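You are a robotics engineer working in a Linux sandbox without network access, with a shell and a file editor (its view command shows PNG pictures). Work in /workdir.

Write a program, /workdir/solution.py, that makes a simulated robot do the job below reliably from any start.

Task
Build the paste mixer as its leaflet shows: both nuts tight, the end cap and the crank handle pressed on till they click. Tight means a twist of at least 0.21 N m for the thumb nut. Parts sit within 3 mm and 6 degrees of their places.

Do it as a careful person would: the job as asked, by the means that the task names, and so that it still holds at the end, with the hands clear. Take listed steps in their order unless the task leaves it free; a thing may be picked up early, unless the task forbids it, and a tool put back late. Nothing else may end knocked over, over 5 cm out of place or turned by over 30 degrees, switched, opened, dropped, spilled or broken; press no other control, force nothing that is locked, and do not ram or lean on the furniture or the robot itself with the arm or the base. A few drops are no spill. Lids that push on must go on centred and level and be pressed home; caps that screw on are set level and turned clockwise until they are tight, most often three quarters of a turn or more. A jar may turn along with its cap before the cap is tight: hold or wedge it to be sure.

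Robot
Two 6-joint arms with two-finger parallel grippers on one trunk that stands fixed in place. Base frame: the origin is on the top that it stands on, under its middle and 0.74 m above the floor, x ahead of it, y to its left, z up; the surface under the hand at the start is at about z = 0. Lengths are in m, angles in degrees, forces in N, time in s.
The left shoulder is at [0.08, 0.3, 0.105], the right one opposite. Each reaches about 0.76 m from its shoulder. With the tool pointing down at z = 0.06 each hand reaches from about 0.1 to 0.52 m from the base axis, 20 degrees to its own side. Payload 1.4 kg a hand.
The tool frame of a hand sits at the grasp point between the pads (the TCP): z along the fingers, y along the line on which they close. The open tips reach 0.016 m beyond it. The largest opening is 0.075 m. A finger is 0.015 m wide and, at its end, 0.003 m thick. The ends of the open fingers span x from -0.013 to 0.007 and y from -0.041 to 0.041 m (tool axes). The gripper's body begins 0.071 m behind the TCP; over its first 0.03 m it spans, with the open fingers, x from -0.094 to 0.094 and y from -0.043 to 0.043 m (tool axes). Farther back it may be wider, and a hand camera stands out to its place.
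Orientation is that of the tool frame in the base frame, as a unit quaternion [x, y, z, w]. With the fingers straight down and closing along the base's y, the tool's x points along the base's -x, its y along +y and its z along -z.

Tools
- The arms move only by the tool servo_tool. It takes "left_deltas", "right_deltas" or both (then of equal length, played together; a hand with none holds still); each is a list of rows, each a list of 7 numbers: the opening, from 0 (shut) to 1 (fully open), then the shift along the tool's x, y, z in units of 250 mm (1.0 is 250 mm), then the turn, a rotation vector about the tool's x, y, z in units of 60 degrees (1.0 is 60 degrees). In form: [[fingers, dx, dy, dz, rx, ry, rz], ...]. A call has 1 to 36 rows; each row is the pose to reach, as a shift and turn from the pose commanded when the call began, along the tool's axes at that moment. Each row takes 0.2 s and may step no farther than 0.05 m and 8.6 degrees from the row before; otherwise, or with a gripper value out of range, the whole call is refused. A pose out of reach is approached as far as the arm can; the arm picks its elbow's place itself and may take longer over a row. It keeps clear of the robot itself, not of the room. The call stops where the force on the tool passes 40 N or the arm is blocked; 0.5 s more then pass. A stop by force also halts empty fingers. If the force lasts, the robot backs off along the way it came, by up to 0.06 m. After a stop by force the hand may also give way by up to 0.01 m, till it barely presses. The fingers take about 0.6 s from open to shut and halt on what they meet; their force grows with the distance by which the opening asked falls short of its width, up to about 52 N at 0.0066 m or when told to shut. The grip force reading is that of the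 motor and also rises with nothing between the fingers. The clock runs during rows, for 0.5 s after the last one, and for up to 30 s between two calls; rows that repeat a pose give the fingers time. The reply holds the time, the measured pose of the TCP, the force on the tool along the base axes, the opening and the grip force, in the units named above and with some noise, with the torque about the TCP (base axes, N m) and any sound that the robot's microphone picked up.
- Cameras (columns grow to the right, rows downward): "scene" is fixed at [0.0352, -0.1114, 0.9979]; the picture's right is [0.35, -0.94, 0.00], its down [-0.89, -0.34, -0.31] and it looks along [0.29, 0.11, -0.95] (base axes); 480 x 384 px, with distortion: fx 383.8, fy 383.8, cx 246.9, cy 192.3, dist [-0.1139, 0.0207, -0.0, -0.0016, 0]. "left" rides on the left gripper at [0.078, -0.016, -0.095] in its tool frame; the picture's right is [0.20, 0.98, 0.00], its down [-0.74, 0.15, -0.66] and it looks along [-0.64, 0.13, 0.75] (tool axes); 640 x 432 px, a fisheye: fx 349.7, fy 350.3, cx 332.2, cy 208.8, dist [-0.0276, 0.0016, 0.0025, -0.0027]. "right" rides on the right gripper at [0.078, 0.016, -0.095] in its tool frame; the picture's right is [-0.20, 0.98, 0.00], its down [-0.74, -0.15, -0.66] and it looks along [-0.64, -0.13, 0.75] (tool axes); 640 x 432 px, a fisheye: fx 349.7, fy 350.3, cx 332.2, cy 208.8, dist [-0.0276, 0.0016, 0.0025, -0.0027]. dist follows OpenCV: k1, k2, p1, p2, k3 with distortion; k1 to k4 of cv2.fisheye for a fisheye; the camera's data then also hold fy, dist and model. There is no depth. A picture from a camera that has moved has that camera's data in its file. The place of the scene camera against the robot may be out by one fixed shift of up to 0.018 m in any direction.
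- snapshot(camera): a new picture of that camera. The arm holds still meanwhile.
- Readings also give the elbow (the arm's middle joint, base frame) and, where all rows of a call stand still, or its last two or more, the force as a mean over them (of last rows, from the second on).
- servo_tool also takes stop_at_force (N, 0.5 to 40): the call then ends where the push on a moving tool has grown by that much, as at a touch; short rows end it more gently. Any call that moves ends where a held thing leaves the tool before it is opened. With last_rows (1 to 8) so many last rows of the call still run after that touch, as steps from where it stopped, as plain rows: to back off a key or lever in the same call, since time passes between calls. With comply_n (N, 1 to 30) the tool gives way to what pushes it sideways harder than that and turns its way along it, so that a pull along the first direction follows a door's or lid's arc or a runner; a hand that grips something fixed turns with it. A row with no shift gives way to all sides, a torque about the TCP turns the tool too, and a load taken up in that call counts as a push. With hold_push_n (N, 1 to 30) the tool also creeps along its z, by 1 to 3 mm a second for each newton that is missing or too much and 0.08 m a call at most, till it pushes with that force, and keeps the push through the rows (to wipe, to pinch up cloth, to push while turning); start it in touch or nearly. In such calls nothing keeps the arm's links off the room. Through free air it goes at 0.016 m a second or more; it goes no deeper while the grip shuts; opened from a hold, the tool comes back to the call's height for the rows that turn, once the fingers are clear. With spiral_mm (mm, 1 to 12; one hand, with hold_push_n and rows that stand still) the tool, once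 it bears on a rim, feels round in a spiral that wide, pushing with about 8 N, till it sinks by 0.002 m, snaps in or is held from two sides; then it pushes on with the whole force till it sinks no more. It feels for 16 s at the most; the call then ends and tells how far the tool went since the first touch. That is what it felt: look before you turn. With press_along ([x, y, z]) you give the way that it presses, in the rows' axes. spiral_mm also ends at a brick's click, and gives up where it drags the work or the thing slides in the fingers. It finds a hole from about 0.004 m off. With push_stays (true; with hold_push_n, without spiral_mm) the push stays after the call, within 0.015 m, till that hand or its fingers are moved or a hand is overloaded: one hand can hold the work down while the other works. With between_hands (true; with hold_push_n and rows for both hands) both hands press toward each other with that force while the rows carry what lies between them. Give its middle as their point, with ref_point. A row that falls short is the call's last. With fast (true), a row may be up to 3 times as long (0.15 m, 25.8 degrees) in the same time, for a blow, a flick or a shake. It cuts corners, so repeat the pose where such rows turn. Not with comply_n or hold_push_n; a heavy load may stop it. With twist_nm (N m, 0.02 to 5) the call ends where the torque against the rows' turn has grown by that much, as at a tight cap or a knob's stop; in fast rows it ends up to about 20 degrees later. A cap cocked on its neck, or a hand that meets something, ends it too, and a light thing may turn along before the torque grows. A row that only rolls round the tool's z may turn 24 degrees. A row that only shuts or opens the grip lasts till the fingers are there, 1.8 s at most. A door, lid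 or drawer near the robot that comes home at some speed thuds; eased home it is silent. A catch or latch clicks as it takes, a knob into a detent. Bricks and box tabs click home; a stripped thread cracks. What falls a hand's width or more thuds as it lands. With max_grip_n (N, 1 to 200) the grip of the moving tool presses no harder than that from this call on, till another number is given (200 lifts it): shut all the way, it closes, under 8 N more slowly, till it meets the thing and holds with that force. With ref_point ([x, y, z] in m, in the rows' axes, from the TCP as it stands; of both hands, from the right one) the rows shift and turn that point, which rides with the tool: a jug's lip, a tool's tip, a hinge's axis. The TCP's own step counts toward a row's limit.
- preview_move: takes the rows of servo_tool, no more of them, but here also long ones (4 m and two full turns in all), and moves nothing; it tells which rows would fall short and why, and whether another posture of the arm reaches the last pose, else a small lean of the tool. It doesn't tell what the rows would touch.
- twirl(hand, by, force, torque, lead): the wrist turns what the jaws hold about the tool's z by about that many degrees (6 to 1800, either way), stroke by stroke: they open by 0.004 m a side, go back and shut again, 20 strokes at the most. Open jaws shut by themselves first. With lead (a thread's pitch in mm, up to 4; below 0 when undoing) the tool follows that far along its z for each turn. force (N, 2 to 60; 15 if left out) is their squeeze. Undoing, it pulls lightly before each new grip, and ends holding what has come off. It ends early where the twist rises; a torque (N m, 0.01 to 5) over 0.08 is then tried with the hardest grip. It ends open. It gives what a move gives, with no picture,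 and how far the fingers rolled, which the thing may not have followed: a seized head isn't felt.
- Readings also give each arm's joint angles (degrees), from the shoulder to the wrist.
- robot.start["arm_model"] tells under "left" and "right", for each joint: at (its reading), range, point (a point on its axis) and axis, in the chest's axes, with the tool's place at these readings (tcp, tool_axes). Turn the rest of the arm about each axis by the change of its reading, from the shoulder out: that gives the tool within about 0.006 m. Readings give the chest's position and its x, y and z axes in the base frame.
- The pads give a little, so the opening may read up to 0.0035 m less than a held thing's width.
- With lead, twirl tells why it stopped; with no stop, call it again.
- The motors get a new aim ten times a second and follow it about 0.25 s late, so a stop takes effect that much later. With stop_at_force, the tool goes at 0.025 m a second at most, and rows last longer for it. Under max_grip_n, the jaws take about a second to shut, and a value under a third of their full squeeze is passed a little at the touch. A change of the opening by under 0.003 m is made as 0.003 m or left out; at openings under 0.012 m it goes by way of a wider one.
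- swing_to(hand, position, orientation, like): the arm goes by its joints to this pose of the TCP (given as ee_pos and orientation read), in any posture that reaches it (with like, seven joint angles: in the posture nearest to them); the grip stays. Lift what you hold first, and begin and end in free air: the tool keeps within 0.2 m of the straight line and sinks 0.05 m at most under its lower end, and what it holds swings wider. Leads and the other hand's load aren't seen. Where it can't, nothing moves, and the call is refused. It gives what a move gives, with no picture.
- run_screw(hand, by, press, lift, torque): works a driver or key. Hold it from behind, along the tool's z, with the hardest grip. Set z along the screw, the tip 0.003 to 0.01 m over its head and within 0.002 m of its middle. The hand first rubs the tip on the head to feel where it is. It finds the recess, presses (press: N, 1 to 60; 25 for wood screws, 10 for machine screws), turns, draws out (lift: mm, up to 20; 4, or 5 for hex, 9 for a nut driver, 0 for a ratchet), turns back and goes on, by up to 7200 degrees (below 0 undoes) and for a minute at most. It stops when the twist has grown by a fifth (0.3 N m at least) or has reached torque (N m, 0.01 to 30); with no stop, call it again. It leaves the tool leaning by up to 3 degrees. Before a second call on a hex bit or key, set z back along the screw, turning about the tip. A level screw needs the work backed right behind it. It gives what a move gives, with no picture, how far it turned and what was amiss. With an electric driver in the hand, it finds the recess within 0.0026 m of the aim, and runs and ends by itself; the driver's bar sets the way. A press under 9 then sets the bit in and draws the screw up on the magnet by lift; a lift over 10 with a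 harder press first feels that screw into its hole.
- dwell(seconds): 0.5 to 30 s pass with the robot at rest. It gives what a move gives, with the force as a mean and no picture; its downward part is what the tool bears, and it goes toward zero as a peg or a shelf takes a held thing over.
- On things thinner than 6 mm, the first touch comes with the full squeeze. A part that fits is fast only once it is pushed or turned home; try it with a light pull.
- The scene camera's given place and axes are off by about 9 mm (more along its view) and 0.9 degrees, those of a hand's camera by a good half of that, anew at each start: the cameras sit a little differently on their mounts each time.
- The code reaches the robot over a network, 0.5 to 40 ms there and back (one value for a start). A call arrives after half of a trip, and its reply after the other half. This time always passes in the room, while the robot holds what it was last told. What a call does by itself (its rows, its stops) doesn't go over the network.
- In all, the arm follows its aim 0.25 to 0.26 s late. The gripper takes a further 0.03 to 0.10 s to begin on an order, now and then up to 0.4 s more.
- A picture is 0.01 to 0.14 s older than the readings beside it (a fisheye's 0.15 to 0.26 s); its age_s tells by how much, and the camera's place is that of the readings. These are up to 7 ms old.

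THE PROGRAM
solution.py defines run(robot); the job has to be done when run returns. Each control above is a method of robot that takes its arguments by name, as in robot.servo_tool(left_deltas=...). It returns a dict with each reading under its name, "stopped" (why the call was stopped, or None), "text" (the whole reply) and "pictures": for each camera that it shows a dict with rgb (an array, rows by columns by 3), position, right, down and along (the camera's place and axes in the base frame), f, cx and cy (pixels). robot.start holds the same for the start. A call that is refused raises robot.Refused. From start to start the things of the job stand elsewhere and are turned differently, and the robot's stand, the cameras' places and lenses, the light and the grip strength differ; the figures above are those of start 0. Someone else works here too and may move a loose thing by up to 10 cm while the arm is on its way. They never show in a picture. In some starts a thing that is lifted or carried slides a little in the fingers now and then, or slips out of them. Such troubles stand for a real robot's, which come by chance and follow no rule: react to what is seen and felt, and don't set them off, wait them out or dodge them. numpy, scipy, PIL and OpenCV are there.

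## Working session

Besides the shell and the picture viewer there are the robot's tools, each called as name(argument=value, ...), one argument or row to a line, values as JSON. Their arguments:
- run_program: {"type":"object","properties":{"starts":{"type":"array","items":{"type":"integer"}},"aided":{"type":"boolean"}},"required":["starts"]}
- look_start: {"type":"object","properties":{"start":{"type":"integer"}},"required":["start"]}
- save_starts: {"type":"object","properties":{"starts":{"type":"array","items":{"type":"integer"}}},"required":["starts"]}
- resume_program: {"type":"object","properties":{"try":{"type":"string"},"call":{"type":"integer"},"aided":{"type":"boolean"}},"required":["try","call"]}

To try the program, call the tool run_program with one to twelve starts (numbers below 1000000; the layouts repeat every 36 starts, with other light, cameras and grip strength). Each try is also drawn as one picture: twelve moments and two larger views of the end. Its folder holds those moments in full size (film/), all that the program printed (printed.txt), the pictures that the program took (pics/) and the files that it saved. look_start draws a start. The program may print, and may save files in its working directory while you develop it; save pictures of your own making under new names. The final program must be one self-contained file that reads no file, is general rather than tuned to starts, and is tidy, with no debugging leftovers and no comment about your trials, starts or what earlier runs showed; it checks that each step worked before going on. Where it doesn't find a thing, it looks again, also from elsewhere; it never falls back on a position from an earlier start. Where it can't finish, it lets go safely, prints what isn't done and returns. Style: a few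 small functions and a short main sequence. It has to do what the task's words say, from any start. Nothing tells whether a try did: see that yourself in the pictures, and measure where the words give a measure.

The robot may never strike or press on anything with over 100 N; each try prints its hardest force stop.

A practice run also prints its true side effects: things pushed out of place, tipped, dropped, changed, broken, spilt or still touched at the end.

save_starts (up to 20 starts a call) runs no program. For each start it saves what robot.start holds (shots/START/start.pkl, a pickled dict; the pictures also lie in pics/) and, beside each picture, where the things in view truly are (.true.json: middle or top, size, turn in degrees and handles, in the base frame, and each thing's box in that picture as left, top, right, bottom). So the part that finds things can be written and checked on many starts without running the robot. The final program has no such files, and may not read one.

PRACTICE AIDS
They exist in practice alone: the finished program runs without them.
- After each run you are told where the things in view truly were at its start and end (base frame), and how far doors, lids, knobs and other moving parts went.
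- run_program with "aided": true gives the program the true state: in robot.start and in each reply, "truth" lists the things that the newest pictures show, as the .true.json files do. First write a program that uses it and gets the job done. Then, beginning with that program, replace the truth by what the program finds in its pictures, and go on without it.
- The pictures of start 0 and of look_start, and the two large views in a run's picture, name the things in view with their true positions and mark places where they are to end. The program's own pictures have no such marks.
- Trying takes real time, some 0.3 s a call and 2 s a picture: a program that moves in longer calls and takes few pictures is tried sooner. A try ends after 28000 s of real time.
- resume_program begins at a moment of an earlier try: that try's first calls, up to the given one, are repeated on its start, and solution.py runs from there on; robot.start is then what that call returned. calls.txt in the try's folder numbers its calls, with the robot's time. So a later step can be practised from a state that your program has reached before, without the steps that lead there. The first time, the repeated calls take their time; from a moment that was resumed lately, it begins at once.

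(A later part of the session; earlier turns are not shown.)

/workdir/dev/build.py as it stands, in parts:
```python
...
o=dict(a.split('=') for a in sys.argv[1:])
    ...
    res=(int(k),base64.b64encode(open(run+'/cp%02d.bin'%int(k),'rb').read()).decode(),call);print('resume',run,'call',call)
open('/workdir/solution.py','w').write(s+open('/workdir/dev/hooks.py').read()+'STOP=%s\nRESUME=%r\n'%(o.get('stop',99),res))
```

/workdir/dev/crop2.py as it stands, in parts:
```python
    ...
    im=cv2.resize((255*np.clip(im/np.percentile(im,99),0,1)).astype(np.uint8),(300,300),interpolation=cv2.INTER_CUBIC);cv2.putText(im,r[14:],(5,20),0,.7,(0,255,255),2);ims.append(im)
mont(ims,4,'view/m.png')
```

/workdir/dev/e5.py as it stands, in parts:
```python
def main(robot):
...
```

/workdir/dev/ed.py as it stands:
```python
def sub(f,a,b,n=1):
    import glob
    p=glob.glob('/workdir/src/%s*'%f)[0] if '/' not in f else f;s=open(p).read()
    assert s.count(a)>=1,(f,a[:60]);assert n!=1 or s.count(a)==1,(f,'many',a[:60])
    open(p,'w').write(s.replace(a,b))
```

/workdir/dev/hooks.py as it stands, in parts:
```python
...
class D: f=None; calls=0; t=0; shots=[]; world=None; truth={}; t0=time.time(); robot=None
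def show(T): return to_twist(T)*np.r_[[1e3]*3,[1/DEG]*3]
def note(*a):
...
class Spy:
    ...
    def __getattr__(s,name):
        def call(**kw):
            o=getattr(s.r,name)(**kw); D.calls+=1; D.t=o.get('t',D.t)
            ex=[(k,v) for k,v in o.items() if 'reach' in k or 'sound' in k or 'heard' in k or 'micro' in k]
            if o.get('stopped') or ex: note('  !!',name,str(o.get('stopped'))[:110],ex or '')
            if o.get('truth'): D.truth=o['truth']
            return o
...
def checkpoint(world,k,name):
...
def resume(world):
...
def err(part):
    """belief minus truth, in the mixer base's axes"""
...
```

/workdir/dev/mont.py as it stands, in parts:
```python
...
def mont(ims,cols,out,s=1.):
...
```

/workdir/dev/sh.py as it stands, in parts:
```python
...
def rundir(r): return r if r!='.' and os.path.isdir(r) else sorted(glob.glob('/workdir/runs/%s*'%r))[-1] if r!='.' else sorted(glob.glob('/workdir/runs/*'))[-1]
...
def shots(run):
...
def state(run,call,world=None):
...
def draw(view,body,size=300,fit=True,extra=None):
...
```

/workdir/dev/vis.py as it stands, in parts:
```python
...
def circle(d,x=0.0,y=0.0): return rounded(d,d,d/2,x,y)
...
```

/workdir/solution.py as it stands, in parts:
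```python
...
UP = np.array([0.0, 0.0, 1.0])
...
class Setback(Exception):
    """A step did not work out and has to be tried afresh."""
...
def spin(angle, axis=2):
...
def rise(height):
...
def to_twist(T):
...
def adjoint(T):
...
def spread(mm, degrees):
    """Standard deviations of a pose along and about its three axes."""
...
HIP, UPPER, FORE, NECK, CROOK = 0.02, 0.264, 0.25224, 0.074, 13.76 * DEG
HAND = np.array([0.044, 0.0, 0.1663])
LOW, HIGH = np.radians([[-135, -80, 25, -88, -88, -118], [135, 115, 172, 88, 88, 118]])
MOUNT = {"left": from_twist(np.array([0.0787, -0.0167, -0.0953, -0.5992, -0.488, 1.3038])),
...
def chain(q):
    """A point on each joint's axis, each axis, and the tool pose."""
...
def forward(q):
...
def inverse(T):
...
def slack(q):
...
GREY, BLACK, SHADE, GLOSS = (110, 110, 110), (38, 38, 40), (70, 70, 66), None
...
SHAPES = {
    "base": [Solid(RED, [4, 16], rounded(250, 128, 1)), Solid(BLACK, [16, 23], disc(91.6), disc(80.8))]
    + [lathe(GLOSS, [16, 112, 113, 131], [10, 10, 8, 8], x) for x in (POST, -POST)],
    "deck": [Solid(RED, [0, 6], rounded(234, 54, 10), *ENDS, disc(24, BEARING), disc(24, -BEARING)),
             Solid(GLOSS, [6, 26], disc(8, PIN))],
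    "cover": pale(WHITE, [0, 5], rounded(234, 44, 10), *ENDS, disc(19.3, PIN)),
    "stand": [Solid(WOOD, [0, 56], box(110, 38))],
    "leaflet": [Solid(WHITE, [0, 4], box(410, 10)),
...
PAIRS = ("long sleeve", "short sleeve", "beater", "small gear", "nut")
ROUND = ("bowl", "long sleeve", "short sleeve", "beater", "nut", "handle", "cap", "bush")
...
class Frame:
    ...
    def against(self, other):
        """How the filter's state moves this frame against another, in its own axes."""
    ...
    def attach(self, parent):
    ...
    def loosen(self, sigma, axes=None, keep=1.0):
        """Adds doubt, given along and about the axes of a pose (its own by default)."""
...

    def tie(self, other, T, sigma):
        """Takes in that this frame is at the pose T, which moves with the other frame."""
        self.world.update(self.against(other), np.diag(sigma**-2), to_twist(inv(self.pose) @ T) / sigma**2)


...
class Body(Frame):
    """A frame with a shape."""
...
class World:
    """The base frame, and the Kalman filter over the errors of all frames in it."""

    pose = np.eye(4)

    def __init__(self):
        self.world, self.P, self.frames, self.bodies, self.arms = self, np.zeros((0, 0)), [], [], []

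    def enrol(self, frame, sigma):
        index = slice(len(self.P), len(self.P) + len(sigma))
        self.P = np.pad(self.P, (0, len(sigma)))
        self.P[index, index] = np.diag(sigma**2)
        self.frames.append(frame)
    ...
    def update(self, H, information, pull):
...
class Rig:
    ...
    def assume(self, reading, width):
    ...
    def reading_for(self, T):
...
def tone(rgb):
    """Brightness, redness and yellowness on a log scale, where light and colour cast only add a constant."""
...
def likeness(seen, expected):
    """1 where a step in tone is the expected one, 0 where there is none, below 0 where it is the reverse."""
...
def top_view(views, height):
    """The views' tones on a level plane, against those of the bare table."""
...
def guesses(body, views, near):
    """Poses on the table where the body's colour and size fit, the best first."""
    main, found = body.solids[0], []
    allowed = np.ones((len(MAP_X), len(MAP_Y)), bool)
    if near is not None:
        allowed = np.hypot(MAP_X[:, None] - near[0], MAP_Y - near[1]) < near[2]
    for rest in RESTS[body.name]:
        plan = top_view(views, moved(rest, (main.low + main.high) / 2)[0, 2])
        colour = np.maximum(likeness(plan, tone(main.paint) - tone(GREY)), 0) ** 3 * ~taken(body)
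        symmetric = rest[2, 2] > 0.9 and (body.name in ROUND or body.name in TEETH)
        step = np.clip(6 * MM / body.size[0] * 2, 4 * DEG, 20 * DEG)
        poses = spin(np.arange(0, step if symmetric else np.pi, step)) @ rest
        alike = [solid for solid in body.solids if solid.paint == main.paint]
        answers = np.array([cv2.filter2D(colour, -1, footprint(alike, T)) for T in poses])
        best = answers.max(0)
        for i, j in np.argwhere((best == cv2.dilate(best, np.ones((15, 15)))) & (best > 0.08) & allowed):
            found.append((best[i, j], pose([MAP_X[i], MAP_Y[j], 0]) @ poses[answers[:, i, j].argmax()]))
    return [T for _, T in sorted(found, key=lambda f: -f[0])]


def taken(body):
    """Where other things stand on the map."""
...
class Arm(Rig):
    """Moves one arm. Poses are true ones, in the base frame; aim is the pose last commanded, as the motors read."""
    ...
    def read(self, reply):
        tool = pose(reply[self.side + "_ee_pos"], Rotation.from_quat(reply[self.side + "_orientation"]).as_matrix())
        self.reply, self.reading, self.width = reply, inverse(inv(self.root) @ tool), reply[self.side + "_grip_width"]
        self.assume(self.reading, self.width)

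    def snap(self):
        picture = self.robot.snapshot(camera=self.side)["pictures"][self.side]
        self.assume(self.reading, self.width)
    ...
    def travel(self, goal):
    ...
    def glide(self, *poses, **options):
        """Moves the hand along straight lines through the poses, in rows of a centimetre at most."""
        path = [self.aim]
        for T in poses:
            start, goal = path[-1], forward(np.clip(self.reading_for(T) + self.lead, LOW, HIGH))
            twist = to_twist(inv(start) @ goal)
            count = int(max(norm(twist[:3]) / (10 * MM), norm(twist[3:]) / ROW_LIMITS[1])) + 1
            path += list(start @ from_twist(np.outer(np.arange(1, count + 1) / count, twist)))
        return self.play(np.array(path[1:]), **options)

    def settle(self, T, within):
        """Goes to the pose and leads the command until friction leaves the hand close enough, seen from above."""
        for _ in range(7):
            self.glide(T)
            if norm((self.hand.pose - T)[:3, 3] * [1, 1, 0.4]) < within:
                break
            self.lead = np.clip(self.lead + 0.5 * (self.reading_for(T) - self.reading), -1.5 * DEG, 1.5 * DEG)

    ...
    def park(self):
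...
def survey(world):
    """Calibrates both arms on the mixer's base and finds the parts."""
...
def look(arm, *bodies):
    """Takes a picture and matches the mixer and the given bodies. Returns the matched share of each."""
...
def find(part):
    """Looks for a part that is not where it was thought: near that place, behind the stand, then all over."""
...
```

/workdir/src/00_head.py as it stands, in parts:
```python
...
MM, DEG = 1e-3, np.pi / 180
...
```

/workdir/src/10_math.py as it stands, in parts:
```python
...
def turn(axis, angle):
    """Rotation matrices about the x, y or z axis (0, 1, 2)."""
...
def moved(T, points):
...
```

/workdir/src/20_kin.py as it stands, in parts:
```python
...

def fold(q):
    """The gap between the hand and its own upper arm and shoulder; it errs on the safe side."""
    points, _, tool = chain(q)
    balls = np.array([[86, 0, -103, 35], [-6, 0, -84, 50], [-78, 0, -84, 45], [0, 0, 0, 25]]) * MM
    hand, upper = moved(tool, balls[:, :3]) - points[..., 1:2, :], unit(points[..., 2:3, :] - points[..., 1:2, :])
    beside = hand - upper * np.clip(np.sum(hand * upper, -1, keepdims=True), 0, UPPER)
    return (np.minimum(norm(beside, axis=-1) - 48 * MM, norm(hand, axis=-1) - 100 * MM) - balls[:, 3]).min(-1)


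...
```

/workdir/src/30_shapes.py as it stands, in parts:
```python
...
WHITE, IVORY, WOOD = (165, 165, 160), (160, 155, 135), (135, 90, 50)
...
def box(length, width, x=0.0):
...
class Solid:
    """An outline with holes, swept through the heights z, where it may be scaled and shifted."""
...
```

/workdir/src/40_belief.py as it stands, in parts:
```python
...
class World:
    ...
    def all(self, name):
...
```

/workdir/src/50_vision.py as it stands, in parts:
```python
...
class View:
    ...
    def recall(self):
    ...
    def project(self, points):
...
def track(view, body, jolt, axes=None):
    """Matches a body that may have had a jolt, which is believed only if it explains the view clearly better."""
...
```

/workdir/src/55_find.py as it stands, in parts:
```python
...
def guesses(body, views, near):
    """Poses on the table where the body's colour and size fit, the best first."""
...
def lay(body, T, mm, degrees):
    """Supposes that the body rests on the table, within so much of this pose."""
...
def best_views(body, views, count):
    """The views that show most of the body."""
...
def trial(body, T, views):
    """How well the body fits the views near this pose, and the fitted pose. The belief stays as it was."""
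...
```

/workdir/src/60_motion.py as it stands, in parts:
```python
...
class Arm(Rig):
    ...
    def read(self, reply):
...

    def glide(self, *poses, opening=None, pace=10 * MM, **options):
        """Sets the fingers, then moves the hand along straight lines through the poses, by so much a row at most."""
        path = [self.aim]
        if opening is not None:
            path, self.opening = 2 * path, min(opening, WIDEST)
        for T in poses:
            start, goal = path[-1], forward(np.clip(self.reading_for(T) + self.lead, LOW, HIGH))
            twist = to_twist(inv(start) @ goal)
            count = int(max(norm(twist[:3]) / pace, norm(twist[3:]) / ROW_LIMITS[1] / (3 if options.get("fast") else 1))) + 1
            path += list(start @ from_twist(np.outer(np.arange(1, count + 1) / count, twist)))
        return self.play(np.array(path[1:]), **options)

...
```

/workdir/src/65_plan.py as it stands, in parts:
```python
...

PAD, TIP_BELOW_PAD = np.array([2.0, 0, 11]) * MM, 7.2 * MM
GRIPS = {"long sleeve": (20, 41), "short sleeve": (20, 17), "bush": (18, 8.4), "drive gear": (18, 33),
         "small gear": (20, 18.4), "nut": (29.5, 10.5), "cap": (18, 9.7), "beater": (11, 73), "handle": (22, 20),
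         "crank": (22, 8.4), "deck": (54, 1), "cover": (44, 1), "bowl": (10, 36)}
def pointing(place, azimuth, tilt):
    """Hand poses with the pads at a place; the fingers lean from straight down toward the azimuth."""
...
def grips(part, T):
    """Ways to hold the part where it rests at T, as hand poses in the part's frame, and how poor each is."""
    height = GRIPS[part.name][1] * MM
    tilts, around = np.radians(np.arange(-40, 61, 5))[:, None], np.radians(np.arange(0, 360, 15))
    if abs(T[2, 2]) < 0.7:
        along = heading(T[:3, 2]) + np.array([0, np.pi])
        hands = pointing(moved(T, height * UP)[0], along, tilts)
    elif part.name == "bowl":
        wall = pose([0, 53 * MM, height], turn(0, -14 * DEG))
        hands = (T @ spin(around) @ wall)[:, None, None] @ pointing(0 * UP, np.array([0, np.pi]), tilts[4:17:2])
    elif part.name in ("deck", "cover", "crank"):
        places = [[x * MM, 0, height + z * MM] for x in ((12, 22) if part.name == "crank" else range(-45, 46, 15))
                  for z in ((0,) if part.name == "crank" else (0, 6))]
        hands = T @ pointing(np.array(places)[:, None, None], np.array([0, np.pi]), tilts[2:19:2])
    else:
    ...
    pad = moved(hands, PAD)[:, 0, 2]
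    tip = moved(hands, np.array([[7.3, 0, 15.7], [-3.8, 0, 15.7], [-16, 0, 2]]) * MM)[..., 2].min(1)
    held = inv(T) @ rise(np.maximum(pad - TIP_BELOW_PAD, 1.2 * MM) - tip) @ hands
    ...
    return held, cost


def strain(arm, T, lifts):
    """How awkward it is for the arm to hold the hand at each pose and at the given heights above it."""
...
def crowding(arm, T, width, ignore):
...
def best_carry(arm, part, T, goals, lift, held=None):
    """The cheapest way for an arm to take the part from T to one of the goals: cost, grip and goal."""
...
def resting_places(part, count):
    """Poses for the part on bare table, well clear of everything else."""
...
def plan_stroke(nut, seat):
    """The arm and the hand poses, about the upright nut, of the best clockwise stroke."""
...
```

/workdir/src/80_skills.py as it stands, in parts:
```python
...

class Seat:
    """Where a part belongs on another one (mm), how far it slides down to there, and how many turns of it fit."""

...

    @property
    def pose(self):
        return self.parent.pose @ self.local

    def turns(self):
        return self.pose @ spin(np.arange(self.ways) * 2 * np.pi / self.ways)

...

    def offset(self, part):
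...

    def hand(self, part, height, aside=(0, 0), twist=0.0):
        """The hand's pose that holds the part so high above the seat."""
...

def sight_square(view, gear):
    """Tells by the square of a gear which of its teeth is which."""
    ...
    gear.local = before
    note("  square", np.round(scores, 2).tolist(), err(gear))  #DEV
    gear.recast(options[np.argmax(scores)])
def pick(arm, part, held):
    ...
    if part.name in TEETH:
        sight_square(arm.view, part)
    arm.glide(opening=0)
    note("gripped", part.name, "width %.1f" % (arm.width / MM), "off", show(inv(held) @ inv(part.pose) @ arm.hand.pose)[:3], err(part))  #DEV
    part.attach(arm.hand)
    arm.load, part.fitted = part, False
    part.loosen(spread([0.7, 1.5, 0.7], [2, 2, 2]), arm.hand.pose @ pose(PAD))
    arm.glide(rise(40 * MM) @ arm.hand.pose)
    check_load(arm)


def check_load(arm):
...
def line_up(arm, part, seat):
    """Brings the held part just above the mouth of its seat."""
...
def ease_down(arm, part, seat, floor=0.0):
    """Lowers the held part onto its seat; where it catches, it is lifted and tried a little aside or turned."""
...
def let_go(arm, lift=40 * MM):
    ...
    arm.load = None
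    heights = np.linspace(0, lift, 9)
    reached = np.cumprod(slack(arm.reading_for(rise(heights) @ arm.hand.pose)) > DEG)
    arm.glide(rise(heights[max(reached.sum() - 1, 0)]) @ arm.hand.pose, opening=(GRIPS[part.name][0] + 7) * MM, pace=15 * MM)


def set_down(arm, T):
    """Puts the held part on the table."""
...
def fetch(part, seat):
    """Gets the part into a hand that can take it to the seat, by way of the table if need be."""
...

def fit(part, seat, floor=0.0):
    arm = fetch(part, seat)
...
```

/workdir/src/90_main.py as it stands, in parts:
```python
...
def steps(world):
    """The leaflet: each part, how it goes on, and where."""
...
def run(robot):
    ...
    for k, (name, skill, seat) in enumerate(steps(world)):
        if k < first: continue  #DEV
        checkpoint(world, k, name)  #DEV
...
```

View /workdir/view/m.png

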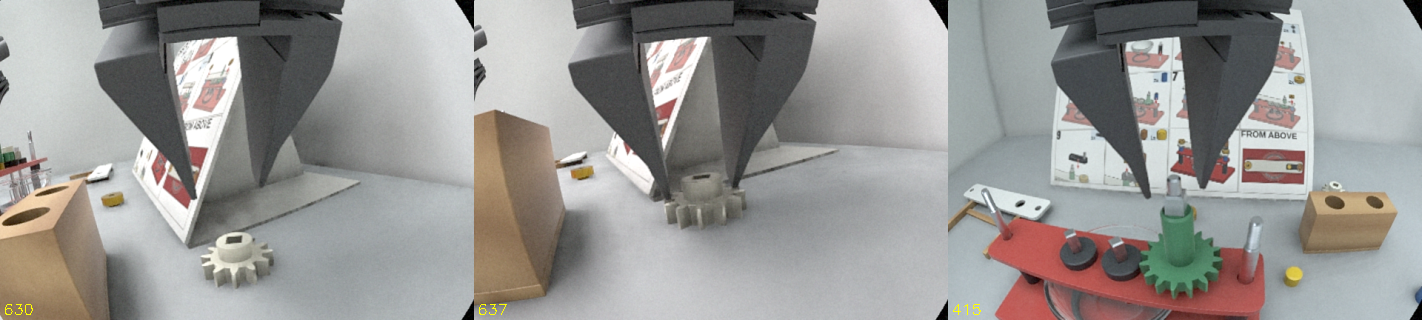

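```bash
cd /workdir && cat > /tmp/a.py <<'E'
import sys;sys.path.insert(0,'/workdir/dev')
from sh import *
np.set_printoptions(precision=1)
for c,s,a,q,F,r,t in pickle.load(open(rundir('016')+'/plays.pkl','rb')):
    if 629<=c<=639:print(c,s,q/DEG,(a-q)/DEG,F[:3])
w,_=state('016',626);V=[state('016',c,w)[1] for c in shots('016') if 535<c<=632 or c in(415,401,384,362)]
st=w.all('stand')[0];print(st.known,[(b.name,np.round(b.centre,3).tolist(),b.size/MM) for b in w.bodies if b.name in('obstacle','leaflet')][:14],w.all('leaflet')[0].known)
for b in w.all('obstacle')[3:]:b.known=False
T=guesses(st,V,(.48,-.22,.1))[0];d=np.array([110,38,56.])
def sc(d,T):
    st.solids=[Solid(WOOD,[0,d[2]],box(d[0],d[1]))];return trial(st,T,V)
best,T=sc(d,T)
for step in(6,3,1.5):
  for it in range(2):
    for k in range(3):
        for s in(step,-step):
            e=d.copy();e[k]+=s;v,U=sc(e,T)
            if v>best:best,T,d=v,U,e
  print(best,d,T[:3,3]/MM)
sc(d,T);lay(st,T,1,1);bv=best_views(st,V,8)
ims=[draw(v,st,250) for v in bv[::2]]
lf=w.all('leaflet')[0]
for v in (V[-2],V[3]):
    C=inv(v.recall());im=np.ascontiguousarray(np.uint8(255*np.clip(v.rgb/200,0,1)**.7)[:,:,::-1])
    for u in v.project(moved(C@lf.pose,lf.solids[1].points)):cv2.circle(im,tuple(np.int32(u)),1,(0,255,0),-1)
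    ims.append(cv2.resize(im[::-1,::-1],(370,250)))
mont(ims,3,'view/m.png')
E
python3 /tmp/a.py
```

```text
629 right [  0.5  51.3  48.3  70.7 -36.8 -66.1] [ 0.1  0.5 -0.5  0.  -0.1 -0.3] [-3.4  0.1 -0.7]
631 right [  0.7  51.   54.   65.2 -37.1 -66.4] [ 0.3  0.7 -0.8  0.3  0.2  0.1] [ 0.8 -0.3  1.8]
633 right [  0.7  51.3  55.4  63.3 -37.2 -66.6] [ 0.3  0.5 -0.3  0.1  0.3  0.2] [ 0.3 -0.3  1.7]
634 right [  0.7  51.2  55.9  62.8 -37.1 -66.5] [ 0.4  0.8 -0.9  0.6  0.3  0.2] [ 1.   0.  -0.1]
635 right [  0.9  51.7  55.6  63.1 -37.  -66.4] [ 0.3  0.6 -1.   0.7  0.3  0.2] [-8.3  0.8 -1.2]
636 right [  0.9  51.7  56.   62.7 -37.2 -66.5] [ 0.3  0.7 -1.   0.7  0.5  0.2] [ 0.1  0.  -0.2]
638 right [  0.9  52.   54.6  63.1 -37.4 -66.4] [0.3 0.4 0.4 0.3 0.7 0.2] [1.4 0.5 0.8]
639 right [  1.2  52.6  44.1  73.1 -37.2 -66.4] [-0.   0.4 -0.1 -0.2 -0.   0.1] [ 8.3 -0.8  1.4]
False [('leaflet', [0.64, 0.028, 0.14], array([440., 160., 280.])), ('obstacle', [0.0, 0.0, 0.3], array([109.9, 109.9, 600. ])), ('obstacle', [0.06, 0.3, 0.08], array([ 99.9, 204. , 160. ])), ('obstacle', [0.06, -0.3, 0.08], array([ 99.9, 204. , 160. ])), ('obstacle', [0.494, -0.599, 0.05], array([ 57.5, 202.5, 100. ])), ('obstacle', [0.485, -0.2, 0.05], array([ 45., 105., 100.])), ('obstacle', [0.382, -0.554, 0.05], array([ 50. ,  52.5, 100. ])), ('obstacle', [0.291, -0.651, 0.05], array([ 97.5,  97.5, 100. ])), ('obstacle', [0.439, 0.33, 0.006], array([ 27.5, 140. ,  12. ])), ('obstacle', [0.281, -0.541, 0.006], array([67.5, 72.5, 12. ]))] True
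0.1119007780270025 [110.  38.  62.] [ 472.4 -235.5    0. ]
0.1119007780270025 [110.  38.  62.] [ 472.4 -235.5    0. ]
0.1186794605686203 [111.5  38.   62. ] [ 472.4 -236.     0. ]
```

View /workdir/view/m.png

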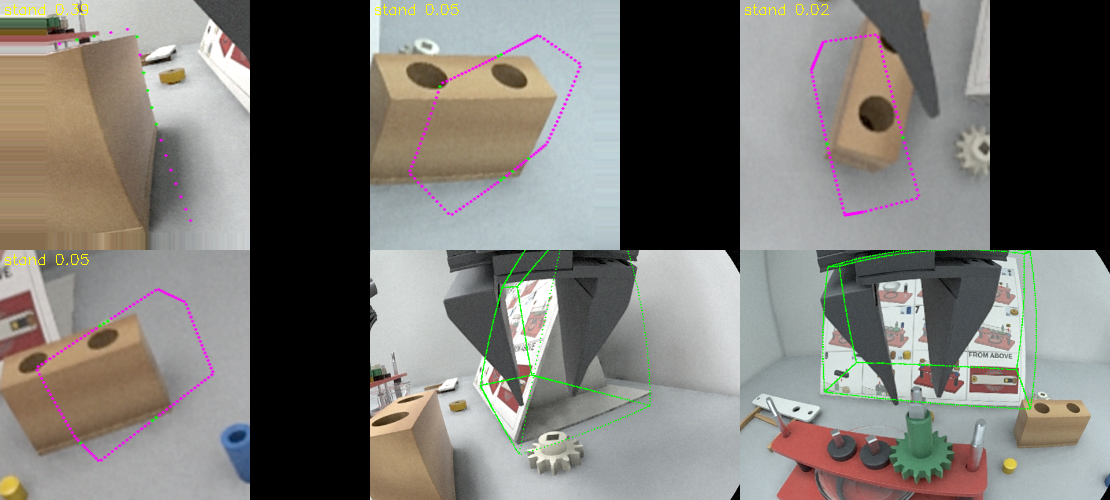

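```bash
cd /workdir && python3 - <<'E'
s=open('/tmp/a.py').read()
s=s.replace("T=guesses(st,V,(.48,-.22,.1))[0]","T=pose([.482,-.2,0],turn(2,np.pi/2))").replace("if 629<=c<=639","if 0").replace("print(st.known","0 and print(st.known").replace("for v in (V[-2],V[3]):","for v in ():").replace("mont(ims,3","mont(ims,4")
open('/tmp/a.py','w').write(s)
E
python3 /tmp/a.py
```

```text
0.8979930282304253 [110.  38.  62.] [ 476.  -201.8    0. ]
0.8979930282304253 [110.  38.  62.] [ 476.  -201.8    0. ]
0.8979930282304253 [110.  38.  62.] [ 476.  -201.8    0. ]
```

View /workdir/view/m.png

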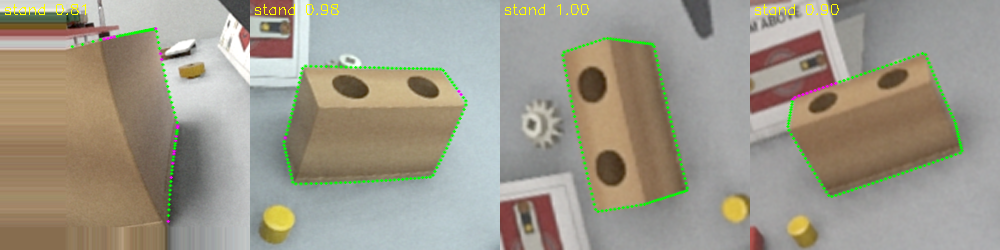

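```bash
cd /workdir && python3 - <<'E'
import sys;sys.path.insert(0,'/workdir/dev')
from ed import sub
sub('35','Solid(WOOD, [0, 56], box(110, 38))','Solid(WOOD, [0, 62], box(110, 38))')
sub('55','''        plan = top_view(views, moved(rest, (main.low + main.high) / 2)[0, 2])
        colour = np.maximum(likeness(plan, tone(main.paint) - tone(GREY)), 0) ** 3 * ~taken(body)''','''        middle, tall = moved(rest, (main.low + main.high) / 2)[0, 2], rest[2, 2] * np.ptp(main.z)
        plans = [top_view(views, middle + share * tall) for share in ((-0.35, 0.35) if tall > 25 * MM else (0,))]
        colour = np.maximum(likeness(plans, tone(main.paint) - tone(GREY)).min(0), 0) ** 3 * ~taken(body)''')
sub('40','''    def tie(self, other, T, sigma):
        """Takes in that this frame is at the pose T, which moves with the other frame."""
        self.world.update(self.against(other), np.diag(sigma**-2), to_twist(inv(self.pose) @ T) / sigma**2)''','''    def tie(self, other, T, sigma, axes=None):
        """Takes in that this frame is at the pose T, which moves with the other frame."""
        axes = self.pose if axes is None else axes
        error = to_twist(inv(axes) @ T @ inv(self.pose) @ axes)
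        self.world.update(adjoint(inv(axes) @ self.pose) @ self.against(other), np.diag(sigma**-2), error / sigma**2)''')
sub('20','''def fold(q):''','''def lead_for(q, force):
    """By how much the soft joints have to be led for the pads to press straight down with a force."""
    points, axes, tool = chain(q)
    return -force * np.cross(axes, moved(tool, PAD) - points)[:, 2] / STIFFNESS


def fold(q):''')
sub('20','''HAND = np.array([0.044, 0.0, 0.1663])
''','''HAND, PAD = np.array([[44, 0, 166.3], [2, 0, 11]]) * MM
STIFFNESS = np.array([100, 100, 100, 10, 10, 10])
''')
sub('65','PAD, TIP_BELOW_PAD = np.array([2.0, 0, 11]) * MM, 7.2 * MM','TIPS = np.array([[7.3, 0, 15.7], [-3.8, 0, 15.7], [-16, 0, 2]]) * MM')
sub('65','''    tip = moved(hands, np.array([[7.3, 0, 15.7], [-3.8, 0, 15.7], [-16, 0, 2]]) * MM)[..., 2].min(1)''','''    tip = moved(hands, TIPS)[..., 2].min(1)''')
sub('65','TIP_BELOW_PAD','7.2 * MM')
sub('65','"small gear": (20, 18.4)','"small gear": (20, 19.2)')
sub('60','''pace=10 * MM, **options):''','''pace=10 * MM, push=0.0, **options):''')
sub('60','''            start, goal = path[-1], forward(np.clip(self.reading_for(T) + self.lead, LOW, HIGH))''','''            q = self.reading_for(T)
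            start, goal = path[-1], forward(np.clip(q + self.lead + lead_for(q, push), LOW, HIGH))''')
sub('60','''        self.assume(self.reading, self.width)

    def snap''','''        self.assume(self.reading, self.width)
        self.world.clicks += "click" in reply.get("text", "")

    def snap''')
sub('40','''    pose = np.eye(4)
''','''    pose, clicks = np.eye(4), 0
''')
sub('80','''    arm.glide(opening=0)
    note("gripped", part.name, "width %.1f" % (arm.width / MM), "off", show(inv(held) @ inv(part.pose) @ arm.hand.pose)[:3], err(part))  #DEV
    part.attach(arm.hand)
    arm.load, part.fitted = part, False
    part.loosen(spread([0.7, 1.5, 0.7], [2, 2, 2]), arm.hand.pose @ pose(PAD))
''','''    part.attach(arm.hand)
    arm.load, part.fitted = part, False
    arm.glide(opening=0, max_grip_n=200)
    note("gripped", part.name, "width %.1f" % (arm.width / MM), "off", show(inv(part.local @ held))[:3], err(part))  #DEV
    part.loosen(spread([1, 3, 1], [2, 2, 2]), arm.pads)
    part.tie(arm.hand, arm.hand.pose @ inv(held), spread([99, 0.5, 99], [3, 99, 9]), arm.pads)
''')
sub('80','''        sight_square(arm.view, part)
''','''        grip = part.pose @ held
        sight_square(arm.view, part)
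        held = inv(part.pose) @ grip
''')
sub('80','arm.hand.pose @ pose(PAD)','arm.pads',0)
sub('80','np.round(scores, 2).tolist()','["%.2f" % s for s in scores]')
sub('60','''    @property
    def other''','''    @property
    def pads(self):
        return self.hand.pose @ pose(PAD)

    @property
    def other''')
s=open('/workdir/src/80_skills.py').read()
s=s[:s.index('def fit(')]+'''def confirm(arm, part, seat, height=0.0):
    """Looks whether the part sits on its seat, or so high above it at most."""
    part.attach(seat.parent)
    part.loosen(spread(0.5, 0.5))
    look(arm)
    share = track(arm.view, part, spread([1.5, 1.5, 3], [2, 2, 4 * (part.name not in ROUND)]))
    note("FITTED", part.name, "%.2f" % share, show(inv(seat.pose) @ part.pose), err(part))  #DEV
    if not height:
        part.loosen(spread([0, 0, 0.5], [0.5, 0.5, 0]))
        part.tie(seat.parent, seat.pose, spread([0.6, 0.6, 0.2], [0.3, 0.3, 99]))
    part.fitted = True


def fit(part, seat, height=0.0):
    arm = fetch(part, seat)
    line_up(arm, part, seat)
    ease_down(arm, part, seat, height)
    let_go(arm, max(seat.depth, 35 * MM))
    confirm(arm, part, seat, height)


def screw_on(nut, seat):
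    """Spins the nut down in a grip that slips once it bears, then tightens it slowly in a firm one."""
    if not nut.fitted:
        fit(nut, seat, 9 * MM)
    arm, held = plan_stroke(nut, seat)
    arm.other.park()
    arm.opening, drags = 44 * MM, []
    arm.travel(arm.reading_for(seat.pose @ rise(35 * MM) @ held[0]))
    for count in range(170 // (len(held) - 1)):
        stroke = seat.pose @ rise(np.clip(seat.offset(nut)[2], 0, 8 * MM)) @ held
        if count % 4 == 0:
            arm.settle(stroke[0], 1.5 * MM)
            nut.loosen(spread([0.2, 0.2, 2], 0))
            look(arm, nut)
        arm.glide(*stroke[1:], opening=0, max_grip_n=30, fast=True)
        drags.append(arm.reply[arm.side + "_moment"][2])
        if drags[-1] > np.median(drags) + 0.15 and seat.offset(nut)[2] < 4.5 * MM:
            break
        arm.glide(*stroke[-2::-1], opening=44 * MM, fast=True)
    note("  drags", drags, seat.offset(nut) / MM, err(nut))  #DEV
    free, middle = np.percentile(drags, 30), len(stroke) // 2
    for _ in range(12):
        arm.glide(stroke[middle - 1], opening=44 * MM)
        for angle in np.radians(np.arange(4, 41, 4)):
            arm.glide(seat.pose @ spin(-angle) @ inv(seat.pose) @ stroke[middle - 1], opening=0, max_grip_n=200)
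            drags.append(arm.reply[arm.side + "_moment"][2])
            note("  tighten %.2f" % drags[-1], (inverse(arm.aim) - arm.reading)[3:] / DEG, [t["yaw"] for t in D.truth if t["name"] == "thumb nut"])  #DEV
            if np.mean(drags[-2:]) - free > TIGHT:
                arm.glide(arm.hand.pose, rise(35 * MM) @ arm.hand.pose, opening=44 * MM)
                return confirm(arm, nut, seat)
    arm.glide(arm.hand.pose, rise(35 * MM) @ arm.hand.pose, opening=44 * MM)
    raise Setback("the nut does not get tight")


def bear_down(arm, T, forces):
    """Presses straight down from the pose T, harder and harder, till something clicks."""
    clicks = arm.world.clicks
    for force in forces:
        sunk = min((arm.hand.pose - T)[2, 3], 0)
        stopped = arm.glide(rise(sunk) @ T, push=force, pace=4 * MM)
        note("  press", force, (arm.pads - T @ pose(PAD))[:3, 3] / MM, arm.reply[arm.side + "_force"], [(t["centre"][2], t["yaw"]) for t in D.truth if t["name"] in ("crank arm", "crank handle", "end cap")])  #DEV
        if stopped or arm.world.clicks > clicks:
            break
    arm.glide(rise((arm.hand.pose - T)[2, 3]) @ T)


def press_on(part, seat):
    """Starts the part on its pin, then presses it home with the shut fingers."""
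    clicks = part.world.clicks
    if not part.fitted:
        arm = fetch(part, seat)
        line_up(arm, part, seat)
        ease_down(arm, part, seat, seat.depth - 6 * MM)
        bear_down(arm, arm.hand.pose, (4, 8))
        let_go(arm)
        confirm(arm, part, seat, seat.depth)
    if part.world.clicks == clicks:
        arm, T = plan_press(part)
        arm.other.park()
        arm.travel(arm.reading_for(rise(20 * MM) @ T))
        arm.glide(rise(8 * MM) @ T, opening=0)
        arm.settle(rise(4 * MM) @ T, 0.8 * MM)
        arm.glide(T)
        bear_down(arm, T, range(3, 34, 3))
        arm.glide(rise(20 * MM) @ T)
        arm.glide(opening=30 * MM)
    confirm(arm, part, seat)
    if part.world.clicks == clicks:
        raise Setback("the %s has not clicked" % part.name)
'''
s=s.replace("class Seat:","TIGHT = 0.33\n\n\nclass Seat:")
open('/workdir/src/80_skills.py','w').write(s)
open('/workdir/src/65_plan.py','a').write('''

def plan_press(part):
    """The arm and the hand pose that best set the shut fingertips on top of the part."""
    top = moved(part.pose, part.size[2] * UP)[0]
    hands = pointing(top, np.radians(np.arange(0, 360, 15)), np.radians(np.arange(0, 51, 5))[:, None]).reshape(-1, 4, 4)
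    tips = moved(hands, TIPS[:2])
    hands[:, :3, 3] += top - np.c_[tips.mean(1)[:, :2], tips[..., 2].min(1)]
    plans = []
    for arm in part.world.arms:
        cost = strain(arm, hands, [-15 * MM, 25 * MM]) + crowding(arm, hands, 30 * MM, [part])
        cost += [(norm(lead_for(q, 25)[3:]) / (6 * DEG)) ** 2 for q in arm.reading_for(hands)]
        plans.append((cost.min(), arm, hands[cost.argmin()]))
    cost, arm, T = min(plans, key=lambda plan: plan[0])
    note("press", arm.side, "cost %.1f" % cost, "tilt", round(np.arccos(-T[2, 2]) / DEG), lead_for(arm.reading_for(T), 25) / DEG)  #DEV
    if not np.isfinite(cost):
        raise Setback("no hand can press the " + part.name)
    return arm, T
''')
s=open('/workdir/src/90_main.py').read()
s=s[:s.index('def run')]+'''def free_hands(world, lift):
    """Puts down what a hand still holds, or notes that it is gone."""
    for arm in world.arms:
        part = arm.load
        if part and arm.width < 0.25 * GRIPS[part.name][0] * MM:
            arm.load = None
            part.attach(world)
            arm.lift(lift)
            find(part)
        elif part:
            arm.lift(lift)
            stops = (resting_places(part, 40)[:, None] @ pose()).reshape(-1, 4, 4)
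            stop = best_carry(arm, part, None, stops, 30 * MM, inv(part.local))[2]
            if stop is None:
                raise Setback("there is nowhere to put the " + part.name)
            set_down(arm, stop)


def install(world, name, skill, seat):
    """Does one step of the leaflet, afresh after each setback."""
    part = None
    for _ in range(5):
        try:
            free_hands(world, seat.depth + 10 * MM)
            if not (part and part.fitted):
                loose = [body for body in world.all(name) if not body.fitted]
                part = min(loose, key=lambda body: (not body.known, norm(body.centre - seat.pose[:3, 3])))
            if not part.known:
                find(part)
            skill(part, seat)
            return True
        except Setback as trouble:
            print("%s: %s" % (name, trouble))
            note("SETBACK", trouble)  #DEV
    return False


def run(robot):
    world = World()
    for side in ("left", "right"):
        Arm(world, robot, side)
    for name, solids in SHAPES.items():
        for _ in range(1 + (name in PAIRS)):
            Body(world, name, solids)
    first = resume(world)  #DEV
    if first < 0: survey(world)
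    world.all("base")[0].fitted = True
    for k, (name, skill, seat) in enumerate(steps(world)):
        if k < first: continue  #DEV
        checkpoint(world, k, name)  #DEV
        if not install(world, name, skill, seat):
            print("Not done: the %s and all that follows it." % name)
            break
    for arm in world.arms:
        arm.park()
'''
open('/workdir/src/90_main.py','w').write(s)
sub('80','''    heights = np.linspace(0, lift, 9)
    reached = np.cumprod(slack(arm.reading_for(rise(heights) @ arm.hand.pose)) > DEG)
    arm.glide(rise(heights[max(reached.sum() - 1, 0)]) @ arm.hand.pose, opening=(GRIPS[part.name][0] + 7) * MM, pace=15 * MM)
''','''    arm.lift(lift, opening=(GRIPS[part.name][0] + 7) * MM)
''')
sub('60','''    def settle(''','''    def lift(self, height, **options):
        """Raises the hand by so much, or as far as the arm reaches."""
        poses = rise(np.linspace(0, height, 9)) @ self.hand.pose
        reached = np.cumprod(slack(self.reading_for(poses)) > DEG)
        self.glide(poses[max(reached.sum() - 1, 0)], pace=15 * MM, **options)

    def settle(''')
sub('dev/hooks.py',"if o.get('stopped') or ex:","if 'click' in o.get('text','') or 'thud' in o.get('text','') or 'crack' in o.get('text',''): ex=ex or o['text'][-200:]\n            if o.get('stopped') or ex:")
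sub('dev/hooks.py',"            if o.get('truth')","            if time.time()-D.t0>LIMIT: note('LIMIT'); raise KeyboardInterrupt\n            if o.get('truth')")
sub('dev/build.py',"'STOP=%s\\nRESUME=%r\\n'%(o.get('stop',99),res)","'STOP=%s\\nLIMIT=%s\\nRESUME=%r\\n'%(o.get('stop',99),o.get('limit',2700),res)")
E
python3 dev/build.py from=runs/016_start8:14; python3 - <<'E'
s=open('/workdir/solution.py').read()
s=s.replace("        if k < first: continue","        if k < 15: continue")
open('/workdir/solution.py','w').write(s)
E
```

```text
resume runs/016_start8 call 813
```

resume_program(
  try="016_start8",
  call=813,
  aided=true,
)

```text
start 8: the program ran to its end; ended at 1152 s after 309 calls; force stops 0; side effects: none; picture: runs/019_start8/film.png
truly, at the start (base frame, m): mixer base middle [0.355, 0.03, 0.066], turned -90.0 degrees; mixer bowl middle [0.224, 0.305, 0.024], turned 85.0 degrees; gear deck middle [0.39, 0.315, 0.025], turned -93.0 degrees; gear cover middle [0.471, 0.31, 0.015], turned -93.0 degrees; long sleeve middle [0.46, 0.154, 0.028], turned -96.0 degrees; short sleeve middle [0.218, 0.095, 0.015], turned -10.0 degrees; beater middle [0.372, -0.212, 0.013], turned 158.0 degrees; small gear middle [0.329, -0.364, 0.01], turned 64.0 degrees; long sleeve middle [0.232, -0.036, 0.028], turned 10.0 degrees; short sleeve middle [0.362, -0.298, 0.015], turned 57.0 degrees; beater middle [0.117, -0.129, 0.013], turned 93.0 degrees; small gear middle [0.561, -0.223, 0.01], turned 59.0 degrees; bush middle [0.223, 0.199, 0.004], turned -11.0 degrees; drive gear middle [0.214, -0.406, 0.035], turned -122.0 degrees; crank arm middle [0.166, -0.053, 0.015], turned 8.0 degrees; thumb nut middle [0.496, -0.005, 0.007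], turned -20.0 degrees
truly, at the end (base frame, m): mixer base middle [0.355, 0.03, 0.066], turned -90.0 degrees; mixer bowl middle [0.356, 0.027, 0.04], turned -52.0 degrees; gear deck middle [0.354, 0.03, 0.085], turned -90.0 degrees; gear cover middle [0.355, 0.031, 0.111], turned -90.0 degrees; long sleeve middle [0.354, 0.134, 0.044], turned -95.0 degrees; short sleeve middle [0.354, 0.134, 0.093], turned -23.0 degrees; beater middle [0.355, 0.048, 0.064], turned 153.0 degrees; small gear middle [0.354, 0.011, 0.096], turned 86.0 degrees; long sleeve middle [0.354, -0.074, 0.044], turned -19.0 degrees; short sleeve middle [0.355, -0.074, 0.093], turned 118.0 degrees; beater middle [0.354, 0.011, 0.064], turned 94.0 degrees; small gear middle [0.355, 0.048, 0.096], turned 71.0 degrees; drive gear middle [0.356, -0.029, 0.121], turned 41.0 degrees; crank arm middle [0.374, -0.013, 0.147], turned 41.0 degrees; thumb nut middle [0.355, 0.134, 0.127], turned 11.0 degrees; thumb nut middle [0.099, -0.076, 0.007], turned 81.0 degrees
crank: the crank does not go down
handle: the handle has not clicked
handle: the handle has not clicked
handle: the handle has not clicked
handle: the handle has not clicked
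handle: the handle has not clicked
Not done: the handle and all that follows it.
```

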